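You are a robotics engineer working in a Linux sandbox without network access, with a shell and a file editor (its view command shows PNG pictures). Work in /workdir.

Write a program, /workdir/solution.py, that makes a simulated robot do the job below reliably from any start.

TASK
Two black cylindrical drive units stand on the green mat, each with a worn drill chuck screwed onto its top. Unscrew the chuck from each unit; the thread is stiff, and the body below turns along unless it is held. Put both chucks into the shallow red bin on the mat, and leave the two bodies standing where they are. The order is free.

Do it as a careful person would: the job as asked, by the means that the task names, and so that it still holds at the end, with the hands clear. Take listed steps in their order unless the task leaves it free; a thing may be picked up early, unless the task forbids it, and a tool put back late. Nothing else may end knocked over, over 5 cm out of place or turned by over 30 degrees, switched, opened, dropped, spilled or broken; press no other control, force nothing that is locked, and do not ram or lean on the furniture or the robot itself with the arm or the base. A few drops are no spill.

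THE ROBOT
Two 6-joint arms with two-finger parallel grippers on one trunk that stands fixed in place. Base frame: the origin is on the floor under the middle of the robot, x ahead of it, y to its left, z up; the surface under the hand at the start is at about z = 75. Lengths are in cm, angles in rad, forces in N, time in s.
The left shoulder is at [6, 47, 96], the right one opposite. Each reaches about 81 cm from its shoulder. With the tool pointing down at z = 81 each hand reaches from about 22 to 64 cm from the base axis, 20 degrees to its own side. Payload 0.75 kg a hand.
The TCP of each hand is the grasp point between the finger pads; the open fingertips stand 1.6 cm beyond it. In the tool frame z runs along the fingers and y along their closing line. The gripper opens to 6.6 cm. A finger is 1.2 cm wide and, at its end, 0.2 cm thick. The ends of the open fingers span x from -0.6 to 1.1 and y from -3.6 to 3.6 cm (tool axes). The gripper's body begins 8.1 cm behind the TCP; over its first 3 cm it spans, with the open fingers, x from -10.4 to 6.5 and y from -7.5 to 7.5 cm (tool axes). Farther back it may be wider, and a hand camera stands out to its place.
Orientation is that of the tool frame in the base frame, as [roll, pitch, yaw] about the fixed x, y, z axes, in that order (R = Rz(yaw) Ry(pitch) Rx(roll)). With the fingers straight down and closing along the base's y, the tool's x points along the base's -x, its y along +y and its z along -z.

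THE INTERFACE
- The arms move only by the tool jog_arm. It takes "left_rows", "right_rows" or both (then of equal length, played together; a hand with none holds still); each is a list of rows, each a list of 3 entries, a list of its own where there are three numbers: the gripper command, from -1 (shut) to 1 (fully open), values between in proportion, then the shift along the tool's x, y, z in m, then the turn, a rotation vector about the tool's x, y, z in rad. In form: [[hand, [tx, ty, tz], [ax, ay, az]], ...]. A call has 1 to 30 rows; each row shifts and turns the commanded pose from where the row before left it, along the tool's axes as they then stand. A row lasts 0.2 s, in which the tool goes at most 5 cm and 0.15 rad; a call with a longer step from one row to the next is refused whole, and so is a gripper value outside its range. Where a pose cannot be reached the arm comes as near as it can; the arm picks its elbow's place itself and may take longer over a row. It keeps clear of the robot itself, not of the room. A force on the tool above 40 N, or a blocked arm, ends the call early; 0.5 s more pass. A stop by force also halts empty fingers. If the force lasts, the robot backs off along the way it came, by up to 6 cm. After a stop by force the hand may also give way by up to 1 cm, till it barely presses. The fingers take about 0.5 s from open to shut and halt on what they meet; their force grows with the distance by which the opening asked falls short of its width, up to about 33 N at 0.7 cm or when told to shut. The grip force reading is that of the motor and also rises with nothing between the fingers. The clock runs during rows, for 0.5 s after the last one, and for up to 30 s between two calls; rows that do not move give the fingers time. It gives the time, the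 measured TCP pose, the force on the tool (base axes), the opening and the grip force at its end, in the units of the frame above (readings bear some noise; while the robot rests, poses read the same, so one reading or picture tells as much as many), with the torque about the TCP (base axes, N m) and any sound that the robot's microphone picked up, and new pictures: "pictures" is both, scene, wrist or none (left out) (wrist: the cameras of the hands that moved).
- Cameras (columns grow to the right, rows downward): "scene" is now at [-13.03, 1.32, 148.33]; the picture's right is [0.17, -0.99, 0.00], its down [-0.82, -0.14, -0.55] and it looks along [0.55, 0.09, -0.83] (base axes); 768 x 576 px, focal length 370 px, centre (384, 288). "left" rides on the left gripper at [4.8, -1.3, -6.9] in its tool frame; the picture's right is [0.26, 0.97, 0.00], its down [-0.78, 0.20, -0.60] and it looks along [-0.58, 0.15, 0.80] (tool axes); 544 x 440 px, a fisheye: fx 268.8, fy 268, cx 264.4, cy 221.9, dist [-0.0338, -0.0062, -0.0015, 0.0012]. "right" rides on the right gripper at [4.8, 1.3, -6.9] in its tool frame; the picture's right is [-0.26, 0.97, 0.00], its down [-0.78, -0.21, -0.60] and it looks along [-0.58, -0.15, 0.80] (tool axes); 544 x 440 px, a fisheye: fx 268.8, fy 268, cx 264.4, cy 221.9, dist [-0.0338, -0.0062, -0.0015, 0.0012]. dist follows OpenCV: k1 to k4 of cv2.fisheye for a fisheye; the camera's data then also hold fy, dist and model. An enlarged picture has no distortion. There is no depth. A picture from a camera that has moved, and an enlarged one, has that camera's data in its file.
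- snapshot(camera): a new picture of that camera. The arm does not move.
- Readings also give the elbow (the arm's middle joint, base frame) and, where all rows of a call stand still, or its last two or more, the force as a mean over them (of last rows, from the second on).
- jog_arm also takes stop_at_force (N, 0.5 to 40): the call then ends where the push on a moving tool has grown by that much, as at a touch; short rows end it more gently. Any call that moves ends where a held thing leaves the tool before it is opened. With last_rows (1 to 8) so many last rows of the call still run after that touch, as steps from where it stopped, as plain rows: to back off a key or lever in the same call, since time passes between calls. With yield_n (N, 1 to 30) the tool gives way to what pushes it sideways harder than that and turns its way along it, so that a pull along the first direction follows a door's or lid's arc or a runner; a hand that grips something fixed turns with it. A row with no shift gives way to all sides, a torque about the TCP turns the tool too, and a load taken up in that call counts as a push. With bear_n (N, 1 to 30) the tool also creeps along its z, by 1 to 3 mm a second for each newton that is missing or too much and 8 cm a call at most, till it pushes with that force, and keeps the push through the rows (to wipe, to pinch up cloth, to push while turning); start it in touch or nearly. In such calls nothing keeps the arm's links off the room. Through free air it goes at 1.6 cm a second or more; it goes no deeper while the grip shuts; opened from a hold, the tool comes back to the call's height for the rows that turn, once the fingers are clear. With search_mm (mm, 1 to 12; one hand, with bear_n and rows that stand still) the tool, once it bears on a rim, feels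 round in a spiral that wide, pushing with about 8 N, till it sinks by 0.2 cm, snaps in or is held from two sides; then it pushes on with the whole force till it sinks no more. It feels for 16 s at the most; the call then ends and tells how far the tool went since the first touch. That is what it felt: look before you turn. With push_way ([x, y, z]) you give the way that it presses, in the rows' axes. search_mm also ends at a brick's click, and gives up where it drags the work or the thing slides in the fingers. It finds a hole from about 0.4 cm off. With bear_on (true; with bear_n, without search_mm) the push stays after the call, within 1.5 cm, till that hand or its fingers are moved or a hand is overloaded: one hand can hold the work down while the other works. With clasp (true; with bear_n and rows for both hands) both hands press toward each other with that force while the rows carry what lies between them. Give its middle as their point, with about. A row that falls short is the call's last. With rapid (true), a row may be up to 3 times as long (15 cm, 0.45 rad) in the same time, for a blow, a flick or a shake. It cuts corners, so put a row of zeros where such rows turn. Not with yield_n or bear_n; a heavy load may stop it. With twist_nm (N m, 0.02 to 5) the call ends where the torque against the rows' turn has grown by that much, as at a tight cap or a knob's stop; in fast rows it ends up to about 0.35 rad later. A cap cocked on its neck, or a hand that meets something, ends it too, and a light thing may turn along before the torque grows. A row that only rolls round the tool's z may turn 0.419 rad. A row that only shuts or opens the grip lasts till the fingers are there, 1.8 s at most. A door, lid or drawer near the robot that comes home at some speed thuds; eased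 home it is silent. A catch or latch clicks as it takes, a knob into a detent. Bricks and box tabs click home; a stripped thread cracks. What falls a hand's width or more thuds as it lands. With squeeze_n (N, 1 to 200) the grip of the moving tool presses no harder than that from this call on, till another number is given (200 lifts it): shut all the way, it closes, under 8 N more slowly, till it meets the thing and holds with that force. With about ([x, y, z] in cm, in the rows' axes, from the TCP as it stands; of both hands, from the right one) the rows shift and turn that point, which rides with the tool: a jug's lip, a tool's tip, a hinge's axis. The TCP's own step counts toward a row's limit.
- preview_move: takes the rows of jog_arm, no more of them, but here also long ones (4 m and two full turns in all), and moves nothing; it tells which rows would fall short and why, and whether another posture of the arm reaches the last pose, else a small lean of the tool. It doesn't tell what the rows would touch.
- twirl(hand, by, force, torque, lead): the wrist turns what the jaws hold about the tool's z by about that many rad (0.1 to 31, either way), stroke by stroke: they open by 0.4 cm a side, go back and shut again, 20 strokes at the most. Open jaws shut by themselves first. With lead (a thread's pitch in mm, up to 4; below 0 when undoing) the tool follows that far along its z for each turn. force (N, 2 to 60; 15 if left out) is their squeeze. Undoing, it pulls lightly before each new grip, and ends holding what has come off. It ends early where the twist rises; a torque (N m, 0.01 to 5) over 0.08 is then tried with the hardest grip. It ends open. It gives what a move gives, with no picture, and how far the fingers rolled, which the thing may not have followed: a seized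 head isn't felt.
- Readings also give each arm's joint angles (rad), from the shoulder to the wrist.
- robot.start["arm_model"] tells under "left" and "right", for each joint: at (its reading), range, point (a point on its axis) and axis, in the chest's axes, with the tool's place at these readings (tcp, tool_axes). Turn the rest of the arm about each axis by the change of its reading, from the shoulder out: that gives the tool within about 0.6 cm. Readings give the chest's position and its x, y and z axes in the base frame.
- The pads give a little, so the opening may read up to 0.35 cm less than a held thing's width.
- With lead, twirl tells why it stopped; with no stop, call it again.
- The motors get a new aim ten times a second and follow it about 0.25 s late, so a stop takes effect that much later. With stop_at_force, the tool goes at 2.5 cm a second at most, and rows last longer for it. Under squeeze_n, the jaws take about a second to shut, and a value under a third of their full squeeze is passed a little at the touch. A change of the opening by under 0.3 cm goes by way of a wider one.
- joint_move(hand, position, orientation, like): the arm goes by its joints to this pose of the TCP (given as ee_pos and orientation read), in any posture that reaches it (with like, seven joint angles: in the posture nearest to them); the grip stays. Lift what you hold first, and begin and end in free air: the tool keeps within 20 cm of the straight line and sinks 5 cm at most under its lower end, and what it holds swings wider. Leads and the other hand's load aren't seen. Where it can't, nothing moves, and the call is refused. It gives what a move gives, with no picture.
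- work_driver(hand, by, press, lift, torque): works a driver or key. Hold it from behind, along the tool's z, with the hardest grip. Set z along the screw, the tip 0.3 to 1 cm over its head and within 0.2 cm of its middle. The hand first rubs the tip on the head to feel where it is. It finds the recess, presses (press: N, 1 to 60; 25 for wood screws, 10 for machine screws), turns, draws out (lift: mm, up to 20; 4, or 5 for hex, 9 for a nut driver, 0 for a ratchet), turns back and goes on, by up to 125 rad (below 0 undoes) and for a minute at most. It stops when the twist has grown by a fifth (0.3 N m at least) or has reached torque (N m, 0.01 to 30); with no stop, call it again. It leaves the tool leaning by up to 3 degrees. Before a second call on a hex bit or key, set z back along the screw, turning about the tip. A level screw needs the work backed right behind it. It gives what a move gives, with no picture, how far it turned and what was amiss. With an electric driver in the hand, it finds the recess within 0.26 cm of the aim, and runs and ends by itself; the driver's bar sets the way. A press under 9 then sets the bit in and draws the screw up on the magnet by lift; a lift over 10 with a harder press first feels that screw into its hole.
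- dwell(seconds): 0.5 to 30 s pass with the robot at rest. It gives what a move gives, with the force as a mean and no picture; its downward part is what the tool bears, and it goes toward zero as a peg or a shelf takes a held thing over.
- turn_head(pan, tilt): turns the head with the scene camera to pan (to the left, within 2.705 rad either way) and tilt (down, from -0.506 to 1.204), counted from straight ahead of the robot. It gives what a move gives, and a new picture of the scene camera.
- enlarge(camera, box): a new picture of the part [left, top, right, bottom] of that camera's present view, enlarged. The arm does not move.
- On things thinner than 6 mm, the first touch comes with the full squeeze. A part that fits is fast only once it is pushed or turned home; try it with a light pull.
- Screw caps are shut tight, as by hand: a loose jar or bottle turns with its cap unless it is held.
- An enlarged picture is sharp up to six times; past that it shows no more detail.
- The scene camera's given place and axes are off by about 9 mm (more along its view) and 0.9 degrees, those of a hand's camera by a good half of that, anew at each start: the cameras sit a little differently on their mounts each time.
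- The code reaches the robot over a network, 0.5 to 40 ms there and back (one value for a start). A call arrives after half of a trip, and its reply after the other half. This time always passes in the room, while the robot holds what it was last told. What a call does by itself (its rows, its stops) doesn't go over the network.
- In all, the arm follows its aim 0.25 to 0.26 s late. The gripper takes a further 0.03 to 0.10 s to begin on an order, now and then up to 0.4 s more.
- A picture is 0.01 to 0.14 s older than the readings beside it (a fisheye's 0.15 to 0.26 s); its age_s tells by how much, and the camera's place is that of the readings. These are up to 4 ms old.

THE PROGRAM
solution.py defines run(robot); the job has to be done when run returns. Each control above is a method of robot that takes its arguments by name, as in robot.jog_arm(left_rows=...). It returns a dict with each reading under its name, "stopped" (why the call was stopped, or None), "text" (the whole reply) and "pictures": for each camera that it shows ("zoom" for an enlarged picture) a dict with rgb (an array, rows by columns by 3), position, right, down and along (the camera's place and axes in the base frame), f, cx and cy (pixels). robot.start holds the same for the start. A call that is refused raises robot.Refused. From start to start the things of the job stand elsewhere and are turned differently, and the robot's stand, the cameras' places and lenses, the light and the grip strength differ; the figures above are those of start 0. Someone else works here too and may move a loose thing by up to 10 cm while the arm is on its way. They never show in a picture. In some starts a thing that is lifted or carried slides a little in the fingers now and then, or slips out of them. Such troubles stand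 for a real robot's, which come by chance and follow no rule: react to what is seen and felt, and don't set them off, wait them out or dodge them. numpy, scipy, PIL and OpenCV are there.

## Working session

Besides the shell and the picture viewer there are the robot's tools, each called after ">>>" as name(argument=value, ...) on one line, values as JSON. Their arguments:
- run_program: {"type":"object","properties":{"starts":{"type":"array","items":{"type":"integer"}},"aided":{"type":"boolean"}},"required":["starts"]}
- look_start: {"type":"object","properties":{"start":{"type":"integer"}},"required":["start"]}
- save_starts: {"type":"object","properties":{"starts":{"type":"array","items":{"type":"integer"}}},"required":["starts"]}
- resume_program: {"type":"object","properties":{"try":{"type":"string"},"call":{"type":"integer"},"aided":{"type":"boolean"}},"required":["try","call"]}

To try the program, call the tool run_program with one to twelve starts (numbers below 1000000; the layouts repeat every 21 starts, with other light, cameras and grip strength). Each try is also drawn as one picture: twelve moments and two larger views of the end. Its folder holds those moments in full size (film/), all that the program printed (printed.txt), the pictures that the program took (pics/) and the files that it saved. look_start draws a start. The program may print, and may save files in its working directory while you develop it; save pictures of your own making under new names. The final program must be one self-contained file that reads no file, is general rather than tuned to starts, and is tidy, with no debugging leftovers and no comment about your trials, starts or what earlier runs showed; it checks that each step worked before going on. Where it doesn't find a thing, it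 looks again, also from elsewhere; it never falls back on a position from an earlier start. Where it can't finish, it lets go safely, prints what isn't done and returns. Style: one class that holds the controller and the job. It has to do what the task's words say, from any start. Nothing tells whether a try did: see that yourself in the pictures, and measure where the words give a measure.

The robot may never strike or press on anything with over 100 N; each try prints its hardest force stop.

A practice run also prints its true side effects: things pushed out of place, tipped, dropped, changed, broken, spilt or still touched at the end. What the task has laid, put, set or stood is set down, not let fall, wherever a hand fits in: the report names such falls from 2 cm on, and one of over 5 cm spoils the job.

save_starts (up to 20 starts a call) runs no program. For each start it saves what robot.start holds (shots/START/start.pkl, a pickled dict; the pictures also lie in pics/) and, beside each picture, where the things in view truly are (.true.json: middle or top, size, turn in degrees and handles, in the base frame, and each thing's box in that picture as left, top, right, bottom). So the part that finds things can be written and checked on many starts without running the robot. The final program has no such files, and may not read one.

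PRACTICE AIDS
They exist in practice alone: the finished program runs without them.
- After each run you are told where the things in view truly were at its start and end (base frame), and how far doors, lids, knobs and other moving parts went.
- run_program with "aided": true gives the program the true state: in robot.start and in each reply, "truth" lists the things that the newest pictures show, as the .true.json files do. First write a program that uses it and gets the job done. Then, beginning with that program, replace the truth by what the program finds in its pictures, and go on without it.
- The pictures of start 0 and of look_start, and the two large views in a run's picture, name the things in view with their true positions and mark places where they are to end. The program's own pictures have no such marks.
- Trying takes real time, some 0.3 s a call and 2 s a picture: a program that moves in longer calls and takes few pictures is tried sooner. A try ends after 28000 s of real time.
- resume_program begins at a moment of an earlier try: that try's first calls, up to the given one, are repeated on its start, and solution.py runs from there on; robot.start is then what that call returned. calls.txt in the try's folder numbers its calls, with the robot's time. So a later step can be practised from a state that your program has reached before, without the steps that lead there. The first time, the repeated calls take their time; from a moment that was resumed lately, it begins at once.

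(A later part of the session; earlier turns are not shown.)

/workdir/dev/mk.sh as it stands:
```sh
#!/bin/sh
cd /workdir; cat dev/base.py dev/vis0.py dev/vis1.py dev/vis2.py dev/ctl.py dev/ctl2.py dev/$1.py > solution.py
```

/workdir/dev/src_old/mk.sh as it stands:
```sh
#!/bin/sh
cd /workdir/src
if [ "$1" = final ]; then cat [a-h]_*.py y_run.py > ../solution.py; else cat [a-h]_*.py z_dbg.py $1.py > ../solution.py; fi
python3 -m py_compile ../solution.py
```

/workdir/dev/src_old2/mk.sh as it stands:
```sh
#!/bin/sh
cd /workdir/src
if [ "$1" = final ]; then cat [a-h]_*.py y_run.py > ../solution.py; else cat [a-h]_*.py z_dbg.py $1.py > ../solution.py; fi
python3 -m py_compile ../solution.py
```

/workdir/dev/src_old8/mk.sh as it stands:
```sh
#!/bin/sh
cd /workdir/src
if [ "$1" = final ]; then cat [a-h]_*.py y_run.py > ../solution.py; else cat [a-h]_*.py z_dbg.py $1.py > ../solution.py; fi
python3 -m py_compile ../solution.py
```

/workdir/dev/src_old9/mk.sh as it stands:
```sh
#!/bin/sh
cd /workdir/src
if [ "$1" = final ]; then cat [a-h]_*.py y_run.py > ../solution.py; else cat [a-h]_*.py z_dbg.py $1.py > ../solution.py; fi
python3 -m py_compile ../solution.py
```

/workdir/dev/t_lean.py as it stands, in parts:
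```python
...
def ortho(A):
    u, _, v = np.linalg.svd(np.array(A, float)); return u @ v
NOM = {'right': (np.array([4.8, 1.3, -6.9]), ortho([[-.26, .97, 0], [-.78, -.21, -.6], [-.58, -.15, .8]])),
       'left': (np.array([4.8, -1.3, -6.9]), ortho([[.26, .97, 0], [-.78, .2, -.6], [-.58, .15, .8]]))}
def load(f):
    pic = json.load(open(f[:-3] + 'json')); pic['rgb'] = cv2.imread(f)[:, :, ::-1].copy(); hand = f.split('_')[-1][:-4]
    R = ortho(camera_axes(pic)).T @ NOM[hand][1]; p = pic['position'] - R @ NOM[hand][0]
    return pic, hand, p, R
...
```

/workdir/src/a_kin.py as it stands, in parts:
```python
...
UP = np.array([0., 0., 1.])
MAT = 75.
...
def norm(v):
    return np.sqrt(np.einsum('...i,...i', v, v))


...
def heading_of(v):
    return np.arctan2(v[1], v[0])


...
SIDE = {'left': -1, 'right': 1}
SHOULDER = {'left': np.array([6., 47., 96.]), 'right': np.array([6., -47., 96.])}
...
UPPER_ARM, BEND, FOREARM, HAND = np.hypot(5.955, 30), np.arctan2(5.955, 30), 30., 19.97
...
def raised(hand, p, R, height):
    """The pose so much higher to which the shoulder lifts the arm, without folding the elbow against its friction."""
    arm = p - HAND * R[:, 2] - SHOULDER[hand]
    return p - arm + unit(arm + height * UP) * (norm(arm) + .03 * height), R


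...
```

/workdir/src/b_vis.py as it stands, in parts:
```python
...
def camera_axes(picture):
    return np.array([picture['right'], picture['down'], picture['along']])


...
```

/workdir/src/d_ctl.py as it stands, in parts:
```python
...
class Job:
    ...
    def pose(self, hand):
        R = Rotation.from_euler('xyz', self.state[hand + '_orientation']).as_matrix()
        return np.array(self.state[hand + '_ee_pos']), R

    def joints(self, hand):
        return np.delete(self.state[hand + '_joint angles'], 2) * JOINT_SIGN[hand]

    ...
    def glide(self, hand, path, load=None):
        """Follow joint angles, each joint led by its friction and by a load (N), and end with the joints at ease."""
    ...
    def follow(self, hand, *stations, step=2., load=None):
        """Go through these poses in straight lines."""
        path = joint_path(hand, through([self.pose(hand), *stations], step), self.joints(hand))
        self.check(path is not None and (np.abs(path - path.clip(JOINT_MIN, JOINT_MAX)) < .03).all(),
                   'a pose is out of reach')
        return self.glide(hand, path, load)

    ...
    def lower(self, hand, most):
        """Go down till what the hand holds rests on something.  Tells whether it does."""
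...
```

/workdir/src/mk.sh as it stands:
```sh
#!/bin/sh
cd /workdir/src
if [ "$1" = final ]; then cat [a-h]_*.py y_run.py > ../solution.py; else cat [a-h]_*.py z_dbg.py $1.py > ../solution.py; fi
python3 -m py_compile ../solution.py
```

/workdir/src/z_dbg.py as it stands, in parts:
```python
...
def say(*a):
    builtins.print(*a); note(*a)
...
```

>>> run_program(starts=[244,255,256,260,261,243,251,262,254,247,252,263])

```text
start 244: the program ran to its end; ended at 772 s after 456 calls; force stops 0; side effects: none; picture: runs/046_start244/film.png
truly, at the start (base frame, cm): drive unit middle [56.6, -5.5, 78.6], turned -114.0 degrees; keyless chuck middle [56.6, -5.5, 85.5], turned -114.0 degrees; parts bin middle [37.9, -15.0, 77.3], turned -64.0 degrees; drive unit middle [58.7, -27.7, 78.6], turned 80.0 degrees; keyless chuck middle [58.7, -27.7, 85.5], turned 80.0 degrees
truly, at the end (base frame, cm): drive unit middle [57.0, -5.2, 78.6], turned -108.0 degrees; keyless chuck middle [36.9, -10.5, 77.4], turned -9.0 degrees; parts bin middle [37.9, -15.0, 77.3], turned -64.0 degrees; drive unit middle [58.7, -26.9, 78.6], turned 80.0 degrees; keyless chuck middle [37.4, -16.3, 77.4], turned -137.0 degrees
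Both chucks are in the bin, and the bodies are in their places.

start 255: the program ran to its end; ended at 991 s after 544 calls; force stops 2, the hardest at 40 N; side effects: none; picture: runs/046_start255/film.png
truly, at the start (base frame, cm): drive unit middle [55.5, 18.0, 78.6], turned -153.0 degrees; keyless chuck middle [55.5, 18.0, 85.5], turned -153.0 degrees; parts bin middle [40.8, 3.3, 77.3], turned -111.0 degrees; drive unit middle [55.5, 5.0, 78.6], turned 105.0 degrees; keyless chuck middle [55.5, 5.0, 85.5], turned 105.0 degrees
truly, at the end (base frame, cm): drive unit middle [56.1, 17.9, 78.6], turned -152.0 degrees; keyless chuck middle [38.6, -2.0, 77.4], turned -32.0 degrees; parts bin middle [40.9, 3.6, 77.3], turned -111.0 degrees; drive unit middle [55.6, 4.7, 78.6], turned 104.0 degrees; keyless chuck middle [43.9, 6.6, 77.4], turned 174.0 degrees
A step failed: a pose is out of reach
A step failed: a part does not slide along
A step failed: the left hand has lost sight of its part
Both chucks are in the bin, and the bodies are in their places.

start 256: the program ran to its end; ended at 599 s after 340 calls; force stops 1, the hardest at 40 N; side effects: none; picture: runs/046_start256/film.png
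truly, at the start (base frame, cm): drive unit middle [65.6, 28.7, 78.6], turned 129.0 degrees; keyless chuck middle [65.6, 28.7, 85.5], turned 129.0 degrees; parts bin middle [40.4, 26.4, 77.3], turned -25.0 degrees; drive unit middle [49.4, 5.8, 78.6], turned 38.0 degrees; keyless chuck middle [49.4, 5.8, 85.5], turned 38.0 degrees
truly, at the end (base frame, cm): drive unit middle [66.0, 28.8, 78.6], turned 129.0 degrees; keyless chuck middle [38.4, 25.7, 77.4], turned 165.0 degrees; parts bin middle [40.4, 26.4, 77.3], turned -25.0 degrees; drive unit middle [49.5, 5.4, 78.6], turned 38.0 degrees; keyless chuck middle [45.5, 22.5, 77.4], turned -168.0 degrees
Both chucks are in the bin, and the bodies are in their places.

start 260: the program ran to its end; ended at 805 s after 456 calls; force stops 0; side effects: none; picture: runs/046_start260/film.png
truly, at the start (base frame, cm): drive unit middle [65.9, 19.5, 78.6], turned 93.0 degrees; keyless chuck middle [65.9, 19.5, 85.5], turned 93.0 degrees; parts bin middle [37.1, 11.7, 77.3], turned 107.0 degrees; drive unit middle [53.7, 12.0, 78.6], turned -74.0 degrees; keyless chuck middle [53.7, 12.0, 85.5], turned -74.0 degrees
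truly, at the end (base frame, cm): drive unit middle [66.7, 19.2, 78.6], turned 93.0 degrees; keyless chuck middle [38.2, 16.9, 77.4], turned -63.0 degrees; parts bin middle [37.1, 11.7, 77.3], turned 108.0 degrees; drive unit middle [53.2, 11.5, 78.6], turned -80.0 degrees; keyless chuck middle [38.1, 6.1, 77.4], turned -22.0 degrees
A step failed: a pose is out of reach
Both chucks are in the bin, and the bodies are in their places.

start 261: the program ran to its end; ended at 729 s after 406 calls; force stops 0; side effects: none; picture: runs/046_start261/film.png
truly, at the start (base frame, cm): drive unit middle [60.2, 25.1, 78.6], turned -83.0 degrees; keyless chuck middle [60.2, 25.1, 85.5], turned -83.0 degrees; parts bin middle [38.6, 13.9, 77.2], turned -105.0 degrees; drive unit middle [56.7, 8.0, 78.6], turned -2.0 degrees; keyless chuck middle [56.7, 8.0, 85.5], turned -2.0 degrees
truly, at the end (base frame, cm): drive unit middle [61.1, 25.2, 78.6], turned -84.0 degrees; keyless chuck middle [40.4, 18.8, 77.4], turned 126.0 degrees; parts bin middle [38.6, 13.8, 77.2], turned -105.0 degrees; drive unit middle [57.7, 7.8, 78.6], turned -3.0 degrees; keyless chuck middle [37.5, 7.5, 77.4], turned -20.0 degrees
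Both chucks are in the bin, and the bodies are in their places.

start 243: the program ran to its end; ended at 754 s after 424 calls; force stops 1, the hardest at 40 N; side effects: none; picture: runs/046_start243/film.png
truly, at the start (base frame, cm): drive unit middle [66.8, 22.0, 78.6], turned 117.0 degrees; keyless chuck middle [66.8, 22.0, 85.5], turned 117.0 degrees; parts bin middle [38.5, 10.2, 77.3], turned 127.0 degrees; drive unit middle [58.4, -13.1, 78.6], turned -142.0 degrees; keyless chuck middle [58.4, -13.1, 85.5], turned -142.0 degrees
truly, at the end (base frame, cm): drive unit middle [67.6, 22.7, 78.6], turned 117.0 degrees; keyless chuck middle [38.9, 11.7, 77.4], turned 146.0 degrees; parts bin middle [38.6, 10.2, 77.3], turned 127.0 degrees; drive unit middle [58.8, -13.0, 78.6], turned -140.0 degrees; keyless chuck middle [44.6, 5.9, 77.4], turned -87.0 degrees
A step failed: a part does not slide along
Both chucks are in the bin, and the bodies are in their places.

start 251: the program ran to its end; ended at 656 s after 375 calls; force stops 0; side effects: none; picture: runs/046_start251/film.png
truly, at the start (base frame, cm): drive unit middle [56.8, 18.0, 78.6], turned 60.0 degrees; keyless chuck middle [56.8, 18.0, 85.5], turned 60.0 degrees; parts bin middle [41.7, 17.4, 77.2], turned -105.0 degrees; drive unit middle [50.3, -1.1, 78.6], turned 135.0 degrees; keyless chuck middle [50.3, -1.1, 85.5], turned 135.0 degrees
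truly, at the end (base frame, cm): drive unit middle [57.0, 18.0, 78.6], turned 59.0 degrees; keyless chuck middle [41.2, 14.3, 78.4], turned 92.0 degrees; parts bin middle [41.7, 17.4, 77.2], turned -105.0 degrees; drive unit middle [50.7, -1.2, 78.6], turned 136.0 degrees; keyless chuck middle [42.0, 22.3, 77.4], turned -44.0 degrees
Both chucks are in the bin, and the bodies are in their places.

start 262: the program ran to its end; ended at 1273 s after 770 calls; force stops 0; side effects: none; picture: runs/046_start262/film.png
truly, at the start (base frame, cm): drive unit middle [63.4, 6.4, 78.6], turned -146.0 degrees; keyless chuck middle [63.4, 6.4, 85.5], turned -146.0 degrees; parts bin middle [41.6, -1.4, 77.2], turned 49.0 degrees; drive unit middle [50.0, -18.6, 78.6], turned 83.0 degrees; keyless chuck middle [50.0, -18.6, 85.5], turned 83.0 degrees
truly, at the end (base frame, cm): drive unit middle [64.1, 6.4, 78.6], turned -144.0 degrees; keyless chuck middle [39.7, -5.0, 77.3], turned -23.0 degrees; parts bin middle [41.6, -1.4, 77.2], turned 49.0 degrees; drive unit middle [50.7, -18.5, 78.6], turned 81.0 degrees; keyless chuck middle [46.7, 3.5, 77.4], turned -97.0 degrees
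A step failed: a pose is out of reach
Both chucks are in the bin, and the bodies are in their places.

start 254: the program ran to its end; ended at 723 s after 411 calls; force stops 0; side effects: none; picture: runs/046_start254/film.png
truly, at the start (base frame, cm): drive unit middle [54.6, 14.6, 78.6], turned -55.0 degrees; keyless chuck middle [54.6, 14.6, 85.5], turned -55.0 degrees; parts bin middle [40.9, 13.3, 77.2], turned -95.0 degrees; drive unit middle [55.9, -5.5, 78.6], turned -91.0 degrees; keyless chuck middle [55.9, -5.5, 85.5], turned -91.0 degrees
truly, at the end (base frame, cm): drive unit middle [55.5, 14.3, 78.6], turned -52.0 degrees; keyless chuck middle [40.9, 18.1, 77.4], turned 130.0 degrees; parts bin middle [40.9, 13.3, 77.2], turned -95.0 degrees; drive unit middle [56.1, -5.0, 78.6], turned -91.0 degrees; keyless chuck middle [42.5, 9.4, 77.4], turned 71.0 degrees
Both chucks are in the bin, and the bodies are in their places.

start 247: the program ran to its end; ended at 687 s after 390 calls; force stops 0; side effects: none; picture: runs/046_start247/film.png
truly, at the start (base frame, cm): drive unit middle [58.9, 5.4, 78.6], turned 38.0 degrees; keyless chuck middle [58.9, 5.4, 85.5], turned 38.0 degrees; parts bin middle [42.3, 9.5, 77.3], turned 142.0 degrees; drive unit middle [64.4, -15.9, 78.6], turned 85.0 degrees; keyless chuck middle [64.4, -15.9, 85.5], turned 85.0 degrees
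truly, at the end (base frame, cm): drive unit middle [59.1, 5.2, 78.6], turned 39.0 degrees; keyless chuck middle [45.4, 17.6, 77.4], turned -53.0 degrees; parts bin middle [45.3, 15.3, 77.2], turned 145.0 degrees; drive unit middle [64.3, -15.8, 78.6], turned 83.0 degrees; keyless chuck middle [50.5, 14.0, 77.4], turned -53.0 degrees
Both chucks are in the bin, and the bodies are in their places.

start 252: the program ran to its end; ended at 833 s after 470 calls; force stops 1, the hardest at 40 N; side effects: none; picture: runs/046_start252/film.png
truly, at the start (base frame, cm): drive unit middle [59.9, 4.7, 78.6], turned -162.0 degrees; keyless chuck middle [59.9, 4.7, 85.5], turned -162.0 degrees; parts bin middle [39.7, 8.3, 77.3], turned -131.0 degrees; drive unit middle [59.8, -4.4, 78.6], turned -159.0 degrees; keyless chuck middle [59.8, -4.4, 85.5], turned -159.0 degrees
truly, at the end (base frame, cm): drive unit middle [60.2, 4.3, 78.6], turned -160.0 degrees; keyless chuck middle [35.4, 4.1, 77.5], turned -44.0 degrees; parts bin middle [39.7, 8.2, 77.3], turned -131.0 degrees; drive unit middle [60.4, -4.8, 78.6], turned -163.0 degrees; keyless chuck middle [44.2, 12.1, 77.4], turned -57.0 degrees
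A step failed: the right hand has lost sight of its part
A step failed: the part is out of the right hand's reach
Both chucks are in the bin, and the bodies are in their places.

start 263: the program ran to its end; ended at 811 s after 472 calls; force stops 1, the hardest at 40 N; side effects: none; picture: runs/046_start263/film.png
truly, at the start (base frame, cm): drive unit middle [65.4, 10.8, 78.6], turned 56.0 degrees; keyless chuck middle [65.4, 10.8, 85.5], turned 56.0 degrees; parts bin middle [38.9, 0.3, 77.3], turned 0.0 degrees; drive unit middle [61.0, -8.8, 78.6], turned 131.0 degrees; keyless chuck middle [61.0, -8.8, 85.5], turned 131.0 degrees
truly, at the end (base frame, cm): drive unit middle [66.0, 10.9, 78.6], turned 60.0 degrees; keyless chuck middle [33.9, 0.8, 77.5], turned -133.0 degrees; parts bin middle [39.0, 0.3, 77.3], turned 0.0 degrees; drive unit middle [61.3, -8.9, 78.6], turned 132.0 degrees; keyless chuck middle [45.0, -0.8, 77.4], turned -97.0 degrees
Both chucks are in the bin, and the bodies are in their places.
```

```bash
cd /workdir; cat > dev/t_trace.py <<'E'
from t_lean import *
d = sys.argv[1]; last = None
calls = [l.split() for l in open(d + '/calls.txt')]
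pics = sorted(glob.glob(d + '/pics/*.png'), key=lambda f: int(os.path.basename(f).split('_')[0]))
pics = [f for f in pics if not os.path.basename(f).startswith('000')]
it = iter(pics); line = []; t0 = 0; n = 0
for c in calls:
    t = float(c[1])
    if c[3] in ('snapshot', 'turn_head', 'enlarge'):
        f = next(it); hand = f.split('_')[-1][:-4]
        if hand in SIDE:
            pic = json.load(open(f[:-3] + 'json')); R = ortho(camera_axes(pic)).T @ NOM[hand][1]; p = pic['position'] - R @ NOM[hand][0]
            pitch = np.degrees(-np.arcsin(R[2, 2])); n += 1
            if n <= 5: print('   ', ' '.join(line), '|', c[0], os.path.basename(f), p.round(1), 'pitch %.0f head %.0f' % (pitch, np.degrees(heading_of(R[:, 2]))), 'reach %.1f' % norm(p - HAND * R[:, 2] - SHOULDER[hand]))
            line = []
        elif hand == 'scene': print('   ', ' '.join(line)); print('SURVEY', c[0], os.path.basename(f), 'after', n, 'pics'); line = []; n = 0
    else: line.append('%s%.1f' % ('J' if c[3] == 'joint_move' else '', t - t0))
    t0 = t
E
python3 dev/t_trace.py runs/046_start243 | cut -c1-200; echo ==========; python3 dev/t_trace.py runs/046_start255 | cut -c1-200
```

```text
    J1.6 J1.9
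SURVEY 3 003_scene.png after 0 pics
    J6.9 5.4 | 9 011_right.png [ 52.7 -25.8  95. ] pitch 56 head 61 reach 45.7
    3.7 1.3 | 12 015_right.png [ 53.2 -19.6  84.9] pitch 24 head 61 reach 40.0
    2.1 | 14 017_right.png [ 57.  -16.9  82.9] pitch 21 head 60 reach 44.3
    2.8 1.3 1.4 2.6 2.5 1.7 1.3 1.8 1.3 0.9 3.6 5.3 J4.7
SURVEY 28 035_scene.png after 3 pics
    J4.2 5.3 | 34 042_right.png [ 53.3 -17.   96.5] pitch 55 head 99 reach 55.2
    3.6 | 36 044_right.png [ 52.5 -10.7  85.3] pitch 22 head 100 reach 52.9
    2.1 | 38 047_right.png [52.7 -7.7 82.3] pitch 22 head 99 reach 54.2
    2.4 1.3 1.3 1.4 1.4 J4.0 5.3 | 46 058_left.png [49.2  9.8 95. ] pitch 56 head -80 reach 51.3
    3.3 | 48 060_left.png [49.5  4.  90. ] pitch 18 head -80 reach 47.1
    2.0 1.6 1.5 1.5 1.3 1.0 1.3 0.9 3.2 5.3 J1.8 3.0 5.3 J4.2 1.7
SURVEY 164 195_scene.png after 19 pics
    J3.6 5.6 | 170 201_right.png [ 45.3 -15.9  96.3] pitch 55 head 60 reach 43.1
    3.2 | 172 203_right.png [ 47.6 -10.7  84.9] pitch 22 head 60 reach 38.4
    2.2 | 174 206_right.png [50.  -8.9 81.1] pitch 23 head 60 reach 41.8
    2.4 1.4 2.5 2.6 2.5 1.5 1.4 1.5 1.3 1.0 3.1 5.3 J1.5
SURVEY 188 221_scene.png after 3 pics
    J3.0 5.4 | 194 227_left.png [58.8 34.8 95.2] pitch 55 head -60 reach 49.7
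    3.0 | 196 229_left.png [62.6 28.5 88.9] pitch 25 head -61 reach 47.8
    2.0 | 198 231_left.png [65.  24.9 86.2] pitch 25 head -60 reach 50.4
    2.4 1.3 1.4 1.2 | 203 237_left.png [66.  20.7 83.9] pitch 25 head -60 reach 52.2
    3.4 1.3 0.9 3.3 5.4 J1.6
SURVEY 210 244_scene.png after 4 pics
    J3.4 5.4 | 216 250_left.png [58.2 34.2 95.3] pitch 55 head -70 reach 50.7
    2.9 | 218 252_left.png [63.1 27.8 89.2] pitch 25 head -71 reach 51.3
    2.0 | 220 254_left.png [64.6 24.4 86.1] pitch 25 head -70 reach 52.8
    2.3 1.4 1.4 2.5 2.6 2.6 2.5 2.5 1.3 | 230 265_left.png [53.   0.6 84.3] pitch 25 head -71 reach 50.6
    3.3 1.4 1.3 3.1 5.3 J1.6
SURVEY 237 273_scene.png after 4 pics
    J3.3 5.3 | 243 279_right.png [ 52.  -13.   95.4] pitch 55 head 80 reach 52.0
    3.3 | 245 281_right.png [52.3 -6.1 85.2] pitch 22 head 80 reach 48.8
    2.0 | 247 283_right.png [53.9 -3.7 81.5] pitch 23 head 80 reach 51.6
    2.5 1.3 1.5 J3.9 5.4 | 253 290_left.png [54. 14. 95.] pitch 55 head -97 reach 56.1
    3.3 | 255 292_left.png [54.5  9.3 89.7] pitch 19 head -95 reach 53.4
    2.0 1.5 1.6 1.5 1.5 1.5 1.4 0.9 1.3 1.0 3.1 5.3 J1.6 2.9 5.4 J4.2 1.4
SURVEY 371 415_scene.png after 19 pics
    J6.0 5.3 | 377 421_left.png [41.6  7.9 95.2] pitch 56 head -30 reach 45.0
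    3.3 | 379 423_left.png [49.5  4.  87.4] pitch 59 head -30 reach 52.0
    2.0 1.4 | 382 426_left.png [51.7  2.5 82.6] pitch 59 head -30 reach 54.0
    2.3 1.4 1.4 2.5 2.6 2.6 2.5 2.6 1.5 1.3 1.5 1.8 1.4 1.3 3.6 5.3 J1.7
SURVEY 400 445_scene.png after 3 pics
    J3.3 5.3 | 406 451_right.png [ 50.7 -11.8  96.1] pitch 55 head -10 reach 52.5
    3.3 | 408 453_right.png [ 54.3 -12.1  84.1] pitch 25 head -10 reach 48.8
    2.0 | 410 455_right.png [ 58.  -13.9  80.2] pitch 24 head -10 reach 50.2
    2.5 1.4 2.4 1.3 1.5 1.3 1.0 3.5 5.3 J1.7
SURVEY 421 466_scene.png after 3 pics
==========
    J1.5 J1.9
SURVEY 3 003_scene.png after 0 pics
    J6.4 5.4 | 9 011_left.png [45.8 27.8 95.5] pitch 56 head -50 reach 37.8
    3.5 | 11 013_left.png [52.5 24.4 85. ] pitch 23 head -50 reach 35.8
    1.9 | 13 016_left.png [54.6 22.1 80.6] pitch 24 head -50 reach 39.1
    2.4 1.4 2.5 2.6 2.5 1.5 1.4 1.5 1.3 0.9 3.3 5.4 J3.8
SURVEY 27 034_scene.png after 3 pics
    J3.6 5.3 | 33 041_right.png [52.4 -9.4 95.4] pitch 55 head 80 reach 54.0
    3.6 | 35 043_right.png [53.8 -2.4 84. ] pitch 25 head 81 reach 52.5
    2.0 | 37 046_right.png [54.5  1.8 81.2] pitch 24 head 80 reach 55.3
    3.4 5.3 J1.5
SURVEY 41 051_scene.png after 3 pics
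    J4.0 5.3 | 47 058_right.png [50.8 -7.7 95.4] pitch 55 head 70 reach 52.2
    3.1 | 49 060_right.png [52.9 -2.1 89. ] pitch 26 head 71 reach 49.7
    2.1 | 51 063_right.png [54.4  1.8 86.6] pitch 26 head 70 reach 53.0
    2.4 1.4 1.4 1.2 | 56 069_right.png [55.3  4.3 84. ] pitch 26 head 71 reach 55.5
    4.3 1.3 1.4 3.3 5.3 J1.5
SURVEY 63 079_scene.png after 4 pics
    J3.8 5.4 | 69 086_right.png [52.8 -9.3 95.4] pitch 55 head 80 reach 54.4
    3.2 | 71 088_right.png [53.7 -3.5 84.4] pitch 25 head 81 reach 51.8
    2.1 | 73 090_right.png [54.4  0.7 81.8] pitch 24 head 80 reach 54.5
    2.5 1.3 1.3 1.3 1.5 J4.1 5.3 | 81 100_left.png [56.7 18.4 94.4] pitch 56 head -93 reach 56.1
    3.4 1.3 1.4 | 85 105_left.png [57.8 11.9 90.7] pitch 18 head -90 reach 54.1
    2.0 1.5 1.6 1.6 1.7 1.6 1.4 0.9 1.3 1.8 3.3 5.5 J1.4 3.0 5.4 J3.9 1.7
SURVEY 203 237_scene.png after 19 pics
    J3.5 5.3 | 209 243_left.png [49.3 14.3 95.9] pitch 55 head -49 reach 46.1
    3.2 1.3 | 212 246_left.png [53.1  7.6 87.8] pitch 59 head -51 reach 52.3
    1.9 1.3 | 215 249_left.png [54.6  5.8 82.9] pitch 60 head -53 reach 54.1
    2.3 1.4 2.6 2.5 2.5 2.6 2.5 2.5 2.5 2.6 2.5 1.5 1.4 1.5 1.3 0.9 3.6 5.3 J2.0
SURVEY 235 271_scene.png after 3 pics
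    J3.8 5.4 | 241 277_left.png [52.1 48.4 95.5] pitch 55 head -79 reach 48.3
    2.9 | 243 279_left.png [52.1 40.6 89.4] pitch 24 head -81 reach 44.8
    1.8 | 245 281_left.png [53.9 37.8 87.2] pitch 23 head -80 reach 45.5
    2.5 1.4 2.6 2.5 2.5 2.5 2.6 2.5 2.0 1.4 | 256 293_left.png [55.   0.4 84.9] pitch 23 head -80 reach 54.1
    3.7 1.3 1.8 3.1 5.4 J1.6
SURVEY 263 301_scene.png after 4 pics
    J2.8 5.5 | 269 307_right.png [ 53.2 -12.5  95.5] pitch 55 head 85 reach 54.0
    3.2 | 271 309_right.png [53.6 -7.1 84. ] pitch 26 head 86 reach 51.4
    2.1 | 273 311_right.png [53.8 -2.6 81.7] pitch 23 head 85 reach 53.5
    2.4 1.4 1.4 J3.9 5.3 | 279 318_left.png [54.2 14.4 95.4] pitch 56 head -87 reach 54.6
    3.4 | 281 320_left.png [55.9  8.6 90.9] pitch 17 head -84 reach 51.6
    2.0 1.5 1.5 1.6 1.5 1.5 1.6 0.9 1.3 2.2 3.3 5.4 J1.6 2.9 5.3 J4.3 1.7
SURVEY 401 446_scene.png after 19 pics
    J7.0 5.3 | 407 452_left.png [45.6  9.9 95.8] pitch 55 head -41 reach 45.7
    3.1 | 409 454_left.png [51.3  5.3 87.2] pitch 61 head -41 reach 52.5
    2.0 | 411 456_left.png [53.5  3.  82.7] pitch 60 head -42 reach 54.7
    2.3 1.5 1.3 1.4 2.6 2.5 2.5 2.3 1.4 1.5 1.3 1.4 3.3 5.4 J1.8
SURVEY 427 473_scene.png after 3 pics
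    J3.2 5.3 | 433 479_left.png [49.9 31.  95.6] pitch 55 head -60 reach 41.7
    3.4 1.3 | 436 482_left.png [52.7 23.2 86.7] pitch 42 head -63 reach 41.5
    1.9 | 438 484_left.png [55.2 20.4 83. ] pitch 42 head -61 reach 44.2
    2.4 1.4 2.5 2.6 2.5 1.3 1.3 1.6 1.3 0.9 3.6 5.3 J1.7
SURVEY 452 499_scene.png after 3 pics
    J5.0 5.4 | 458 505_left.png [31.  49.5 96.2] pitch 55 head -40 reach 25.2
    3.3 | 460 507_left.png [38.  42.  88.2] pitch 57 head -43 reach 25.9
    2.0 | 462 509_left.png [39.8 41.2 83.1] pitch 59 head -45 reach 26.8
    2.3 1.3 1.5 2.5 2.5 2.8 2.5 2.5 2.5 2.6 2.5 2.5 2.4 1.4 1.5 1.3 0.9 3.4 5.3 J1.8
SURVEY 483 531_scene.png after 3 pics
    J4.9 5.3 | 489 537_left.png [45.9 11.4 95.9] pitch 55 head -40 reach 45.0
    3.3 1.3 | 492 540_left.png [52.6  7.4 87.1] pitch 59 head -41 reach 51.4
    2.0 | 494 542_left.png [55.   5.4 83.1] pitch 59 head -43 reach 54.0
    2.6 1.5 1.5 1.3 1.7 1.4 1.1 3.6 5.4 J1.8
SURVEY 505 553_scene.png after 3 pics
    J3.1 5.4 | 511 559_left.png [36.7 35.2 95.7] pitch 55 head -70 reach 31.2
    3.4 | 513 561_left.png [38.  28.1 84.4] pitch 22 head -71 reach 26.2
    2.5 5.3 J1.9
SURVEY 517 565_scene.png after 2 pics
    J3.2 5.3 | 524 572_left.png [42.  31.2 95.9] pitch 55 head -70 reach 36.2
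    3.1 1.4 | 527 575_left.png [43.7 26.  84.3] pitch 23 head -71 reach 32.2
    1.9 | 529 577_left.png [46.6 22.3 82.2] pitch 22 head -70 reach 35.5
    2.4 1.4 2.5 2.4 1.4 1.5 1.3 1.0 3.3 5.3 J1.8
SURVEY 541 589_scene.png after 3 pics
```

View /workdir/runs/046_start247/film.png

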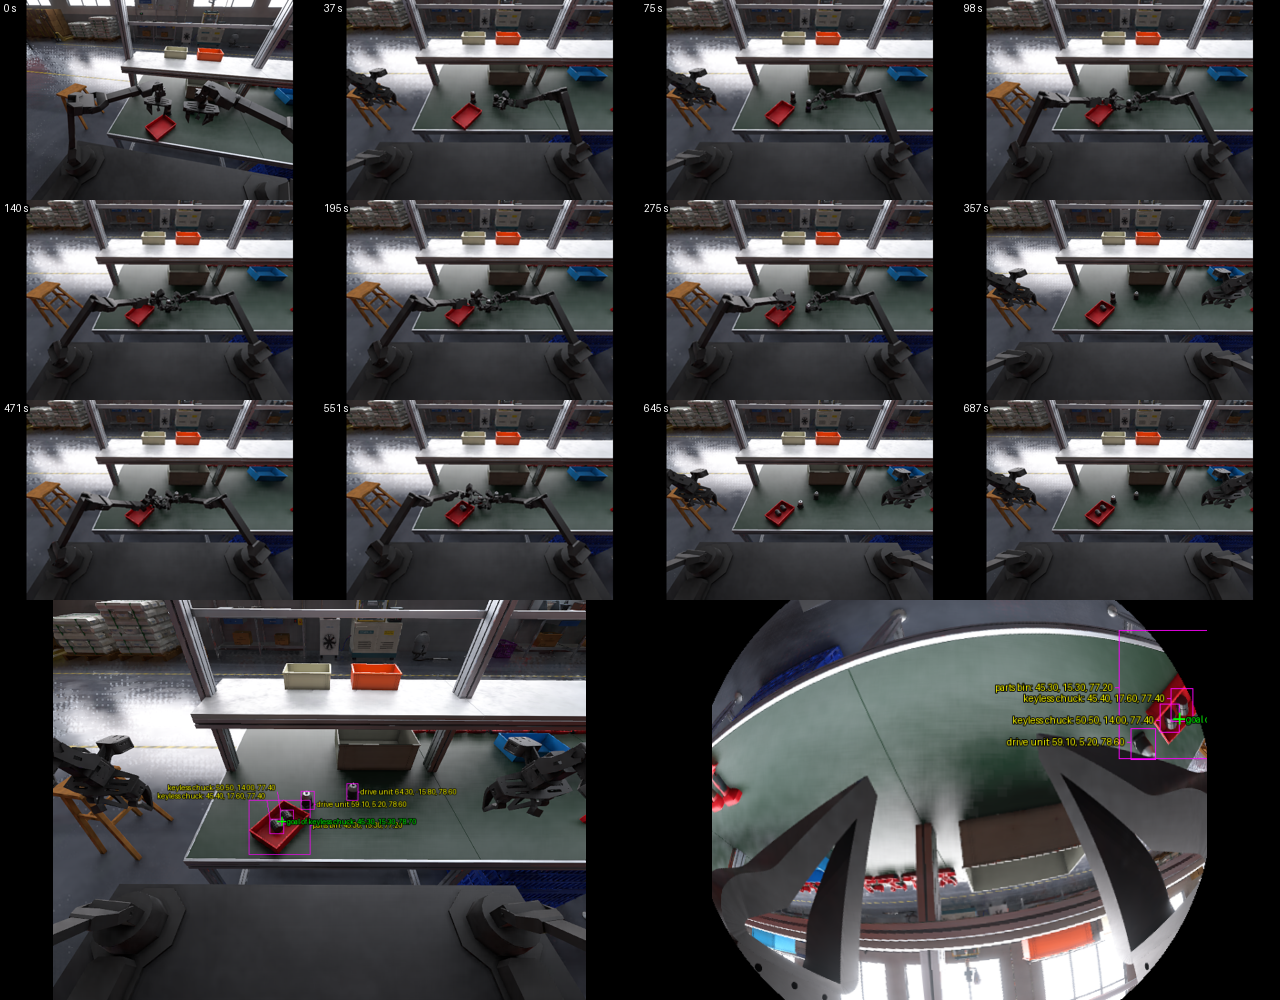

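```bash
cd /workdir; sed -n 50,57p runs/046_start255/calls.txt; cat > src/x11.py <<'E'
def experiment(x):
    hand = 'right'; x.opening[hand] = -1.; p, R = x.pose(hand); part = dict(foot=p * [1, 1, 0] + MAT * UP)
    def tell(name):
        r = x.state; say(name, 'stopped', r['stopped'], 'F', r[hand + '_ft_force'], 'at', x.pose(hand)[0] - p)
    def down():
        x.lower(hand, 3.5); x.glide(hand, [x.joints(hand)], 0.); tell('   down')
    for lift in (0, 1):
        for way in ([-.7, -.7, 0], [.7, .7, 0]):
            s = x.pose(hand)[0]
            if lift: x.follow(hand, raised(hand, s, R, 1.), load=4., step=.3); tell('lift')
            x.follow(hand, *[(np.r_[(s + k * np.array(way))[:2], p[2] + 1], R) for k in (.8, 1.6, 2.4)], load=4.); tell('move %d %s' % (lift, way))
            if x.state['stopped']:
                x.follow(hand, *[(np.r_[(s + k * np.array(way))[:2], p[2] + 1], R) for k in (.8, 1.6, 2.4)], load=4.); tell('again')
            down()
E
src/mk.sh x11
```

```text
50 98.1 s jog_arm
51 98.1 s snapshot
52 100.5 s jog_arm
53 101.9 s jog_arm
54 103.3 s jog_arm
55 104.5 s jog_arm
56 104.5 s snapshot
57 108.8 s jog_arm
```

>>> resume_program(try="046_start255", call=54, aided=true)

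```text
start 255: the program ran to its end; ended at 130 s after 16 calls; force stops 1, the hardest at 40 N; side effects: drive/cap is still touched; picture: runs/047_start255/film.png
truly, at the start (base frame, cm): drive unit middle [55.5, 18.0, 78.6], turned -153.0 degrees; keyless chuck middle [55.5, 18.0, 85.5], turned -153.0 degrees; parts bin middle [40.8, 3.3, 77.3], turned -111.0 degrees; drive unit middle [55.5, 5.0, 78.6], turned 105.0 degrees; keyless chuck middle [55.5, 5.0, 85.5], turned 105.0 degrees
truly, at the end (base frame, cm): drive unit middle [53.4, 34.0, 78.6], turned -153.0 degrees; keyless chuck middle [53.4, 34.0, 85.5], turned -153.0 degrees; parts bin middle [40.8, 3.3, 77.3], turned -111.0 degrees; drive unit middle [55.4, 5.2, 78.6], turned 107.0 degrees; keyless chuck middle [55.4, 5.2, 85.5], turned 107.0 degrees
move 0 [-0.7, -0.7, 0] stopped stopped in row 6 (right hand): the force on the tool passed its limit at 40 N (the readings are from after the stop); the commanded pose is now the measured one F [-3.6, -3.1, -0.3] at [-1.79 -1.7   0.01]
again stopped None F [-1.1, -1.3, -8.2] at [-1.62 -1.99  0.05]
   down stopped None F [-3.1, -2.3, 0.4] at [-1.41 -1.82  0.06]
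move 0 [0.7, 0.7, 0] stopped None F [-9.1, -5.9, -1.4] at [ 0.12 -0.08  1.36]
   down stopped None F [-2.7, -3.2, 0.7] at [-0.11  0.    0.24]
lift stopped None F [-8.6, -5.2, -6.8] at [-0.16 -0.05  0.19]
move 1 [-0.7, -0.7, 0] stopped None F [8.1, 4.0, -11.8] at [-1.99 -1.86  0.05]
   down stopped None F [0.3, -1.3, 1.7] at [-1.83 -1.57  0.1 ]
lift stopped None F [1.7, 2.6, -9.5] at [-1.59 -1.8   0.16]
move 1 [0.7, 0.7, 0] stopped None F [6.6, 5.7, -5.4] at [-0.31  0.28  0.99]
   down stopped None F [-6.8, -3.8, 3.0] at [-0.01  0.33 -0.04]
```

```bash
cd /workdir; src/mk.sh final; md5sum solution.py; cut -c1-330 runs/047_start255/log.txt | head -50
```

```text
df8d2ec7da59e980cad41089f56a57e5  solution.py
   >> 1 jog_arm stopped in row 6 (right hand): the force on the tool passed its limit at 40 N (the readings are from after the stop); the commanded pose is now the measured one
  glide 1 r t106 p [53.7  4.  83.9] miss [-0.11 -0.02 -0.99] qmiss [ -1  17  -1  19   6 -19] tau [ 0.1 -0.3 -0.8] q [ 0.97  1.14  1.64  0.5  -1.87] w 3.81
move 0 [-0.7, -0.7, 0] stopped stopped in row 6 (right hand): the force on the tool passed its limit at 40 N (the readings are from after the stop); the commanded pose is now the measured one F [-3.6, -3.1, -0.3] at [-1.79 -1.7   0.01]
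  glide 2 r t107 p [53.9  3.7 84. ] miss [ 0.06 -0.31 -0.95] qmiss [ -3  12   6  16  -5 -17] tau [ 0.2 -4.5 -2.4] q [ 0.97  1.15  1.64  0.49 -1.87] w 3.81
again stopped None F [-1.1, -1.3, -8.2] at [-1.62 -1.99  0.05]
  glide 3 r t109 p [54.1  4.  84. ] miss [0.25 0.22 1.15] qmiss [  0 -10  -7   6   4  -2] tau [0.3 1.9 2. ] q [ 0.98  1.14  1.68  0.5  -1.91] w 3.81
  glide 4 r t110 p [54.1  3.9 84. ] miss [-0.01 -0.04  0.07] qmiss [  0  -4  -2 -26  -4  19] tau [-0.1  0.1 -0.5] q [ 0.98  1.13  1.66  0.49 -1.89] w 3.81
   down stopped None F [-3.1, -2.3, 0.4] at [-1.41 -1.82  0.06]
  glide 5 r t112 p [55.6  5.6 85.3] miss [-0.15  0.06  0.36] qmiss [ 1 -9  7  7  2 -9] tau [-0.7 -1.  -1.7] q [ 1.04  0.95  1.44  0.5  -1.65] w 3.81
move 0 [0.7, 0.7, 0] stopped None F [-9.1, -5.9, -1.4] at [ 0.12 -0.08  1.36]
  glide 6 r t114 p [55.6  5.8 84.8] miss [0.01 0.14 0.56] qmiss [ 0 -8 -1  2  0  0] tau [-0.1 -3.1 -1.4] q [ 1.06  0.94  1.48  0.5  -1.69] w 3.81
  glide 7 r t115 p [55.4  5.7 84.2] miss [-0.31  0.   -0.63] qmiss [  4   4   9  -3  -3 -10] tau [ 0.4  0.2 -0.3] q [ 1.06  0.95  1.48  0.5  -1.7 ] w 3.81
   down stopped None F [-2.7, -3.2, 0.7] at [-0.11  0.    0.24]
  glide 8 r t117 p [55.3  5.7 84.1] miss [-0.11 -0.1  -1.05] qmiss [ 1 15  1  9  0  4] tau [-0.8 -4.1 -3.1] q [ 1.06  0.96  1.45  0.5  -1.64] w 3.81
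lift stopped None F [-8.6, -5.2, -6.8] at [-0.16 -0.05  0.19]
  glide 9 r t119 p [53.5  3.9 84. ] miss [-0.2  -0.18 -0.95] qmiss [-1 11  6  6  5 -8] tau [ 1.1 -6.  -1.6] q [ 0.96  1.15  1.64  0.5  -1.87] w 3.81
move 1 [-0.7, -0.7, 0] stopped None F [8.1, 4.0, -11.8] at [-1.99 -1.86  0.05]
  glide 10 r t120 p [53.7  4.2 84.1] miss [0.2  0.34 1.22] qmiss [  1 -10 -12   6   6   5] tau [-0.5  1.3  1.4] q [ 0.98  1.14  1.68  0.51 -1.9 ] w 3.79
  glide 11 r t122 p [53.7  4.2 84. ] miss [-0.04 -0.07 -0.09] qmiss [ 0 -2  4 -5 -4  0] tau [0.6 0.9 0.3] q [ 0.98  1.14  1.67  0.51 -1.9 ] w 3.79
   down stopped None F [0.3, -1.3, 1.7] at [-1.83 -1.57  0.1 ]
  glide 12 r t124 p [53.9  3.9 84.1] miss [ 0.17 -0.29 -0.94] qmiss [ -3  13  -1 -15 -11  10] tau [-0.5 -5.  -2. ] q [ 0.97  1.14  1.61  0.48 -1.84] w 3.79
lift stopped None F [1.7, 2.6, -9.5] at [-1.59 -1.8   0.16]
  glide 13 r t125 p [55.2  6.  84.9] miss [-0.16  0.17 -0.01] qmiss [ 2  3 -6  4 10 -7] tau [-0.1 -2.8 -0.4] q [ 1.05  0.95  1.45  0.5  -1.66] w 3.79
move 1 [0.7, 0.7, 0] stopped None F [6.6, 5.7, -5.4] at [-0.31  0.28  0.99]
  glide 14 r t127 p [55.5  5.8 83.9] miss [ 0.28 -0.17  0.1 ] qmiss [-4 -1 -2  0 -6  4] tau [ 0.9 -2.3 -0.4] q [ 1.07  0.94  1.48  0.5  -1.69] w 3.79
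  glide 15 r t129 p [55.5  6.1 83.9] miss [0.3  0.06 1.1 ] qmiss [ -4 -12  -5   6   5  -2] tau [ 0.5  1.5 -0.6] q [ 1.08  0.93  1.51  0.51 -1.72] w 3.79
  glide 16 r t130 p [55.5  6.1 83.9] miss [-0.04  0.03 -0.06] qmiss [  0   0  -2 -14   0  11] tau [-0.8  1.4 -0.2] q [ 1.08  0.93  1.5   0.51 -1.71] w 3.79
   down stopped None F [-6.8, -3.8, 3.0] at [-0.01  0.33 -0.04]
```

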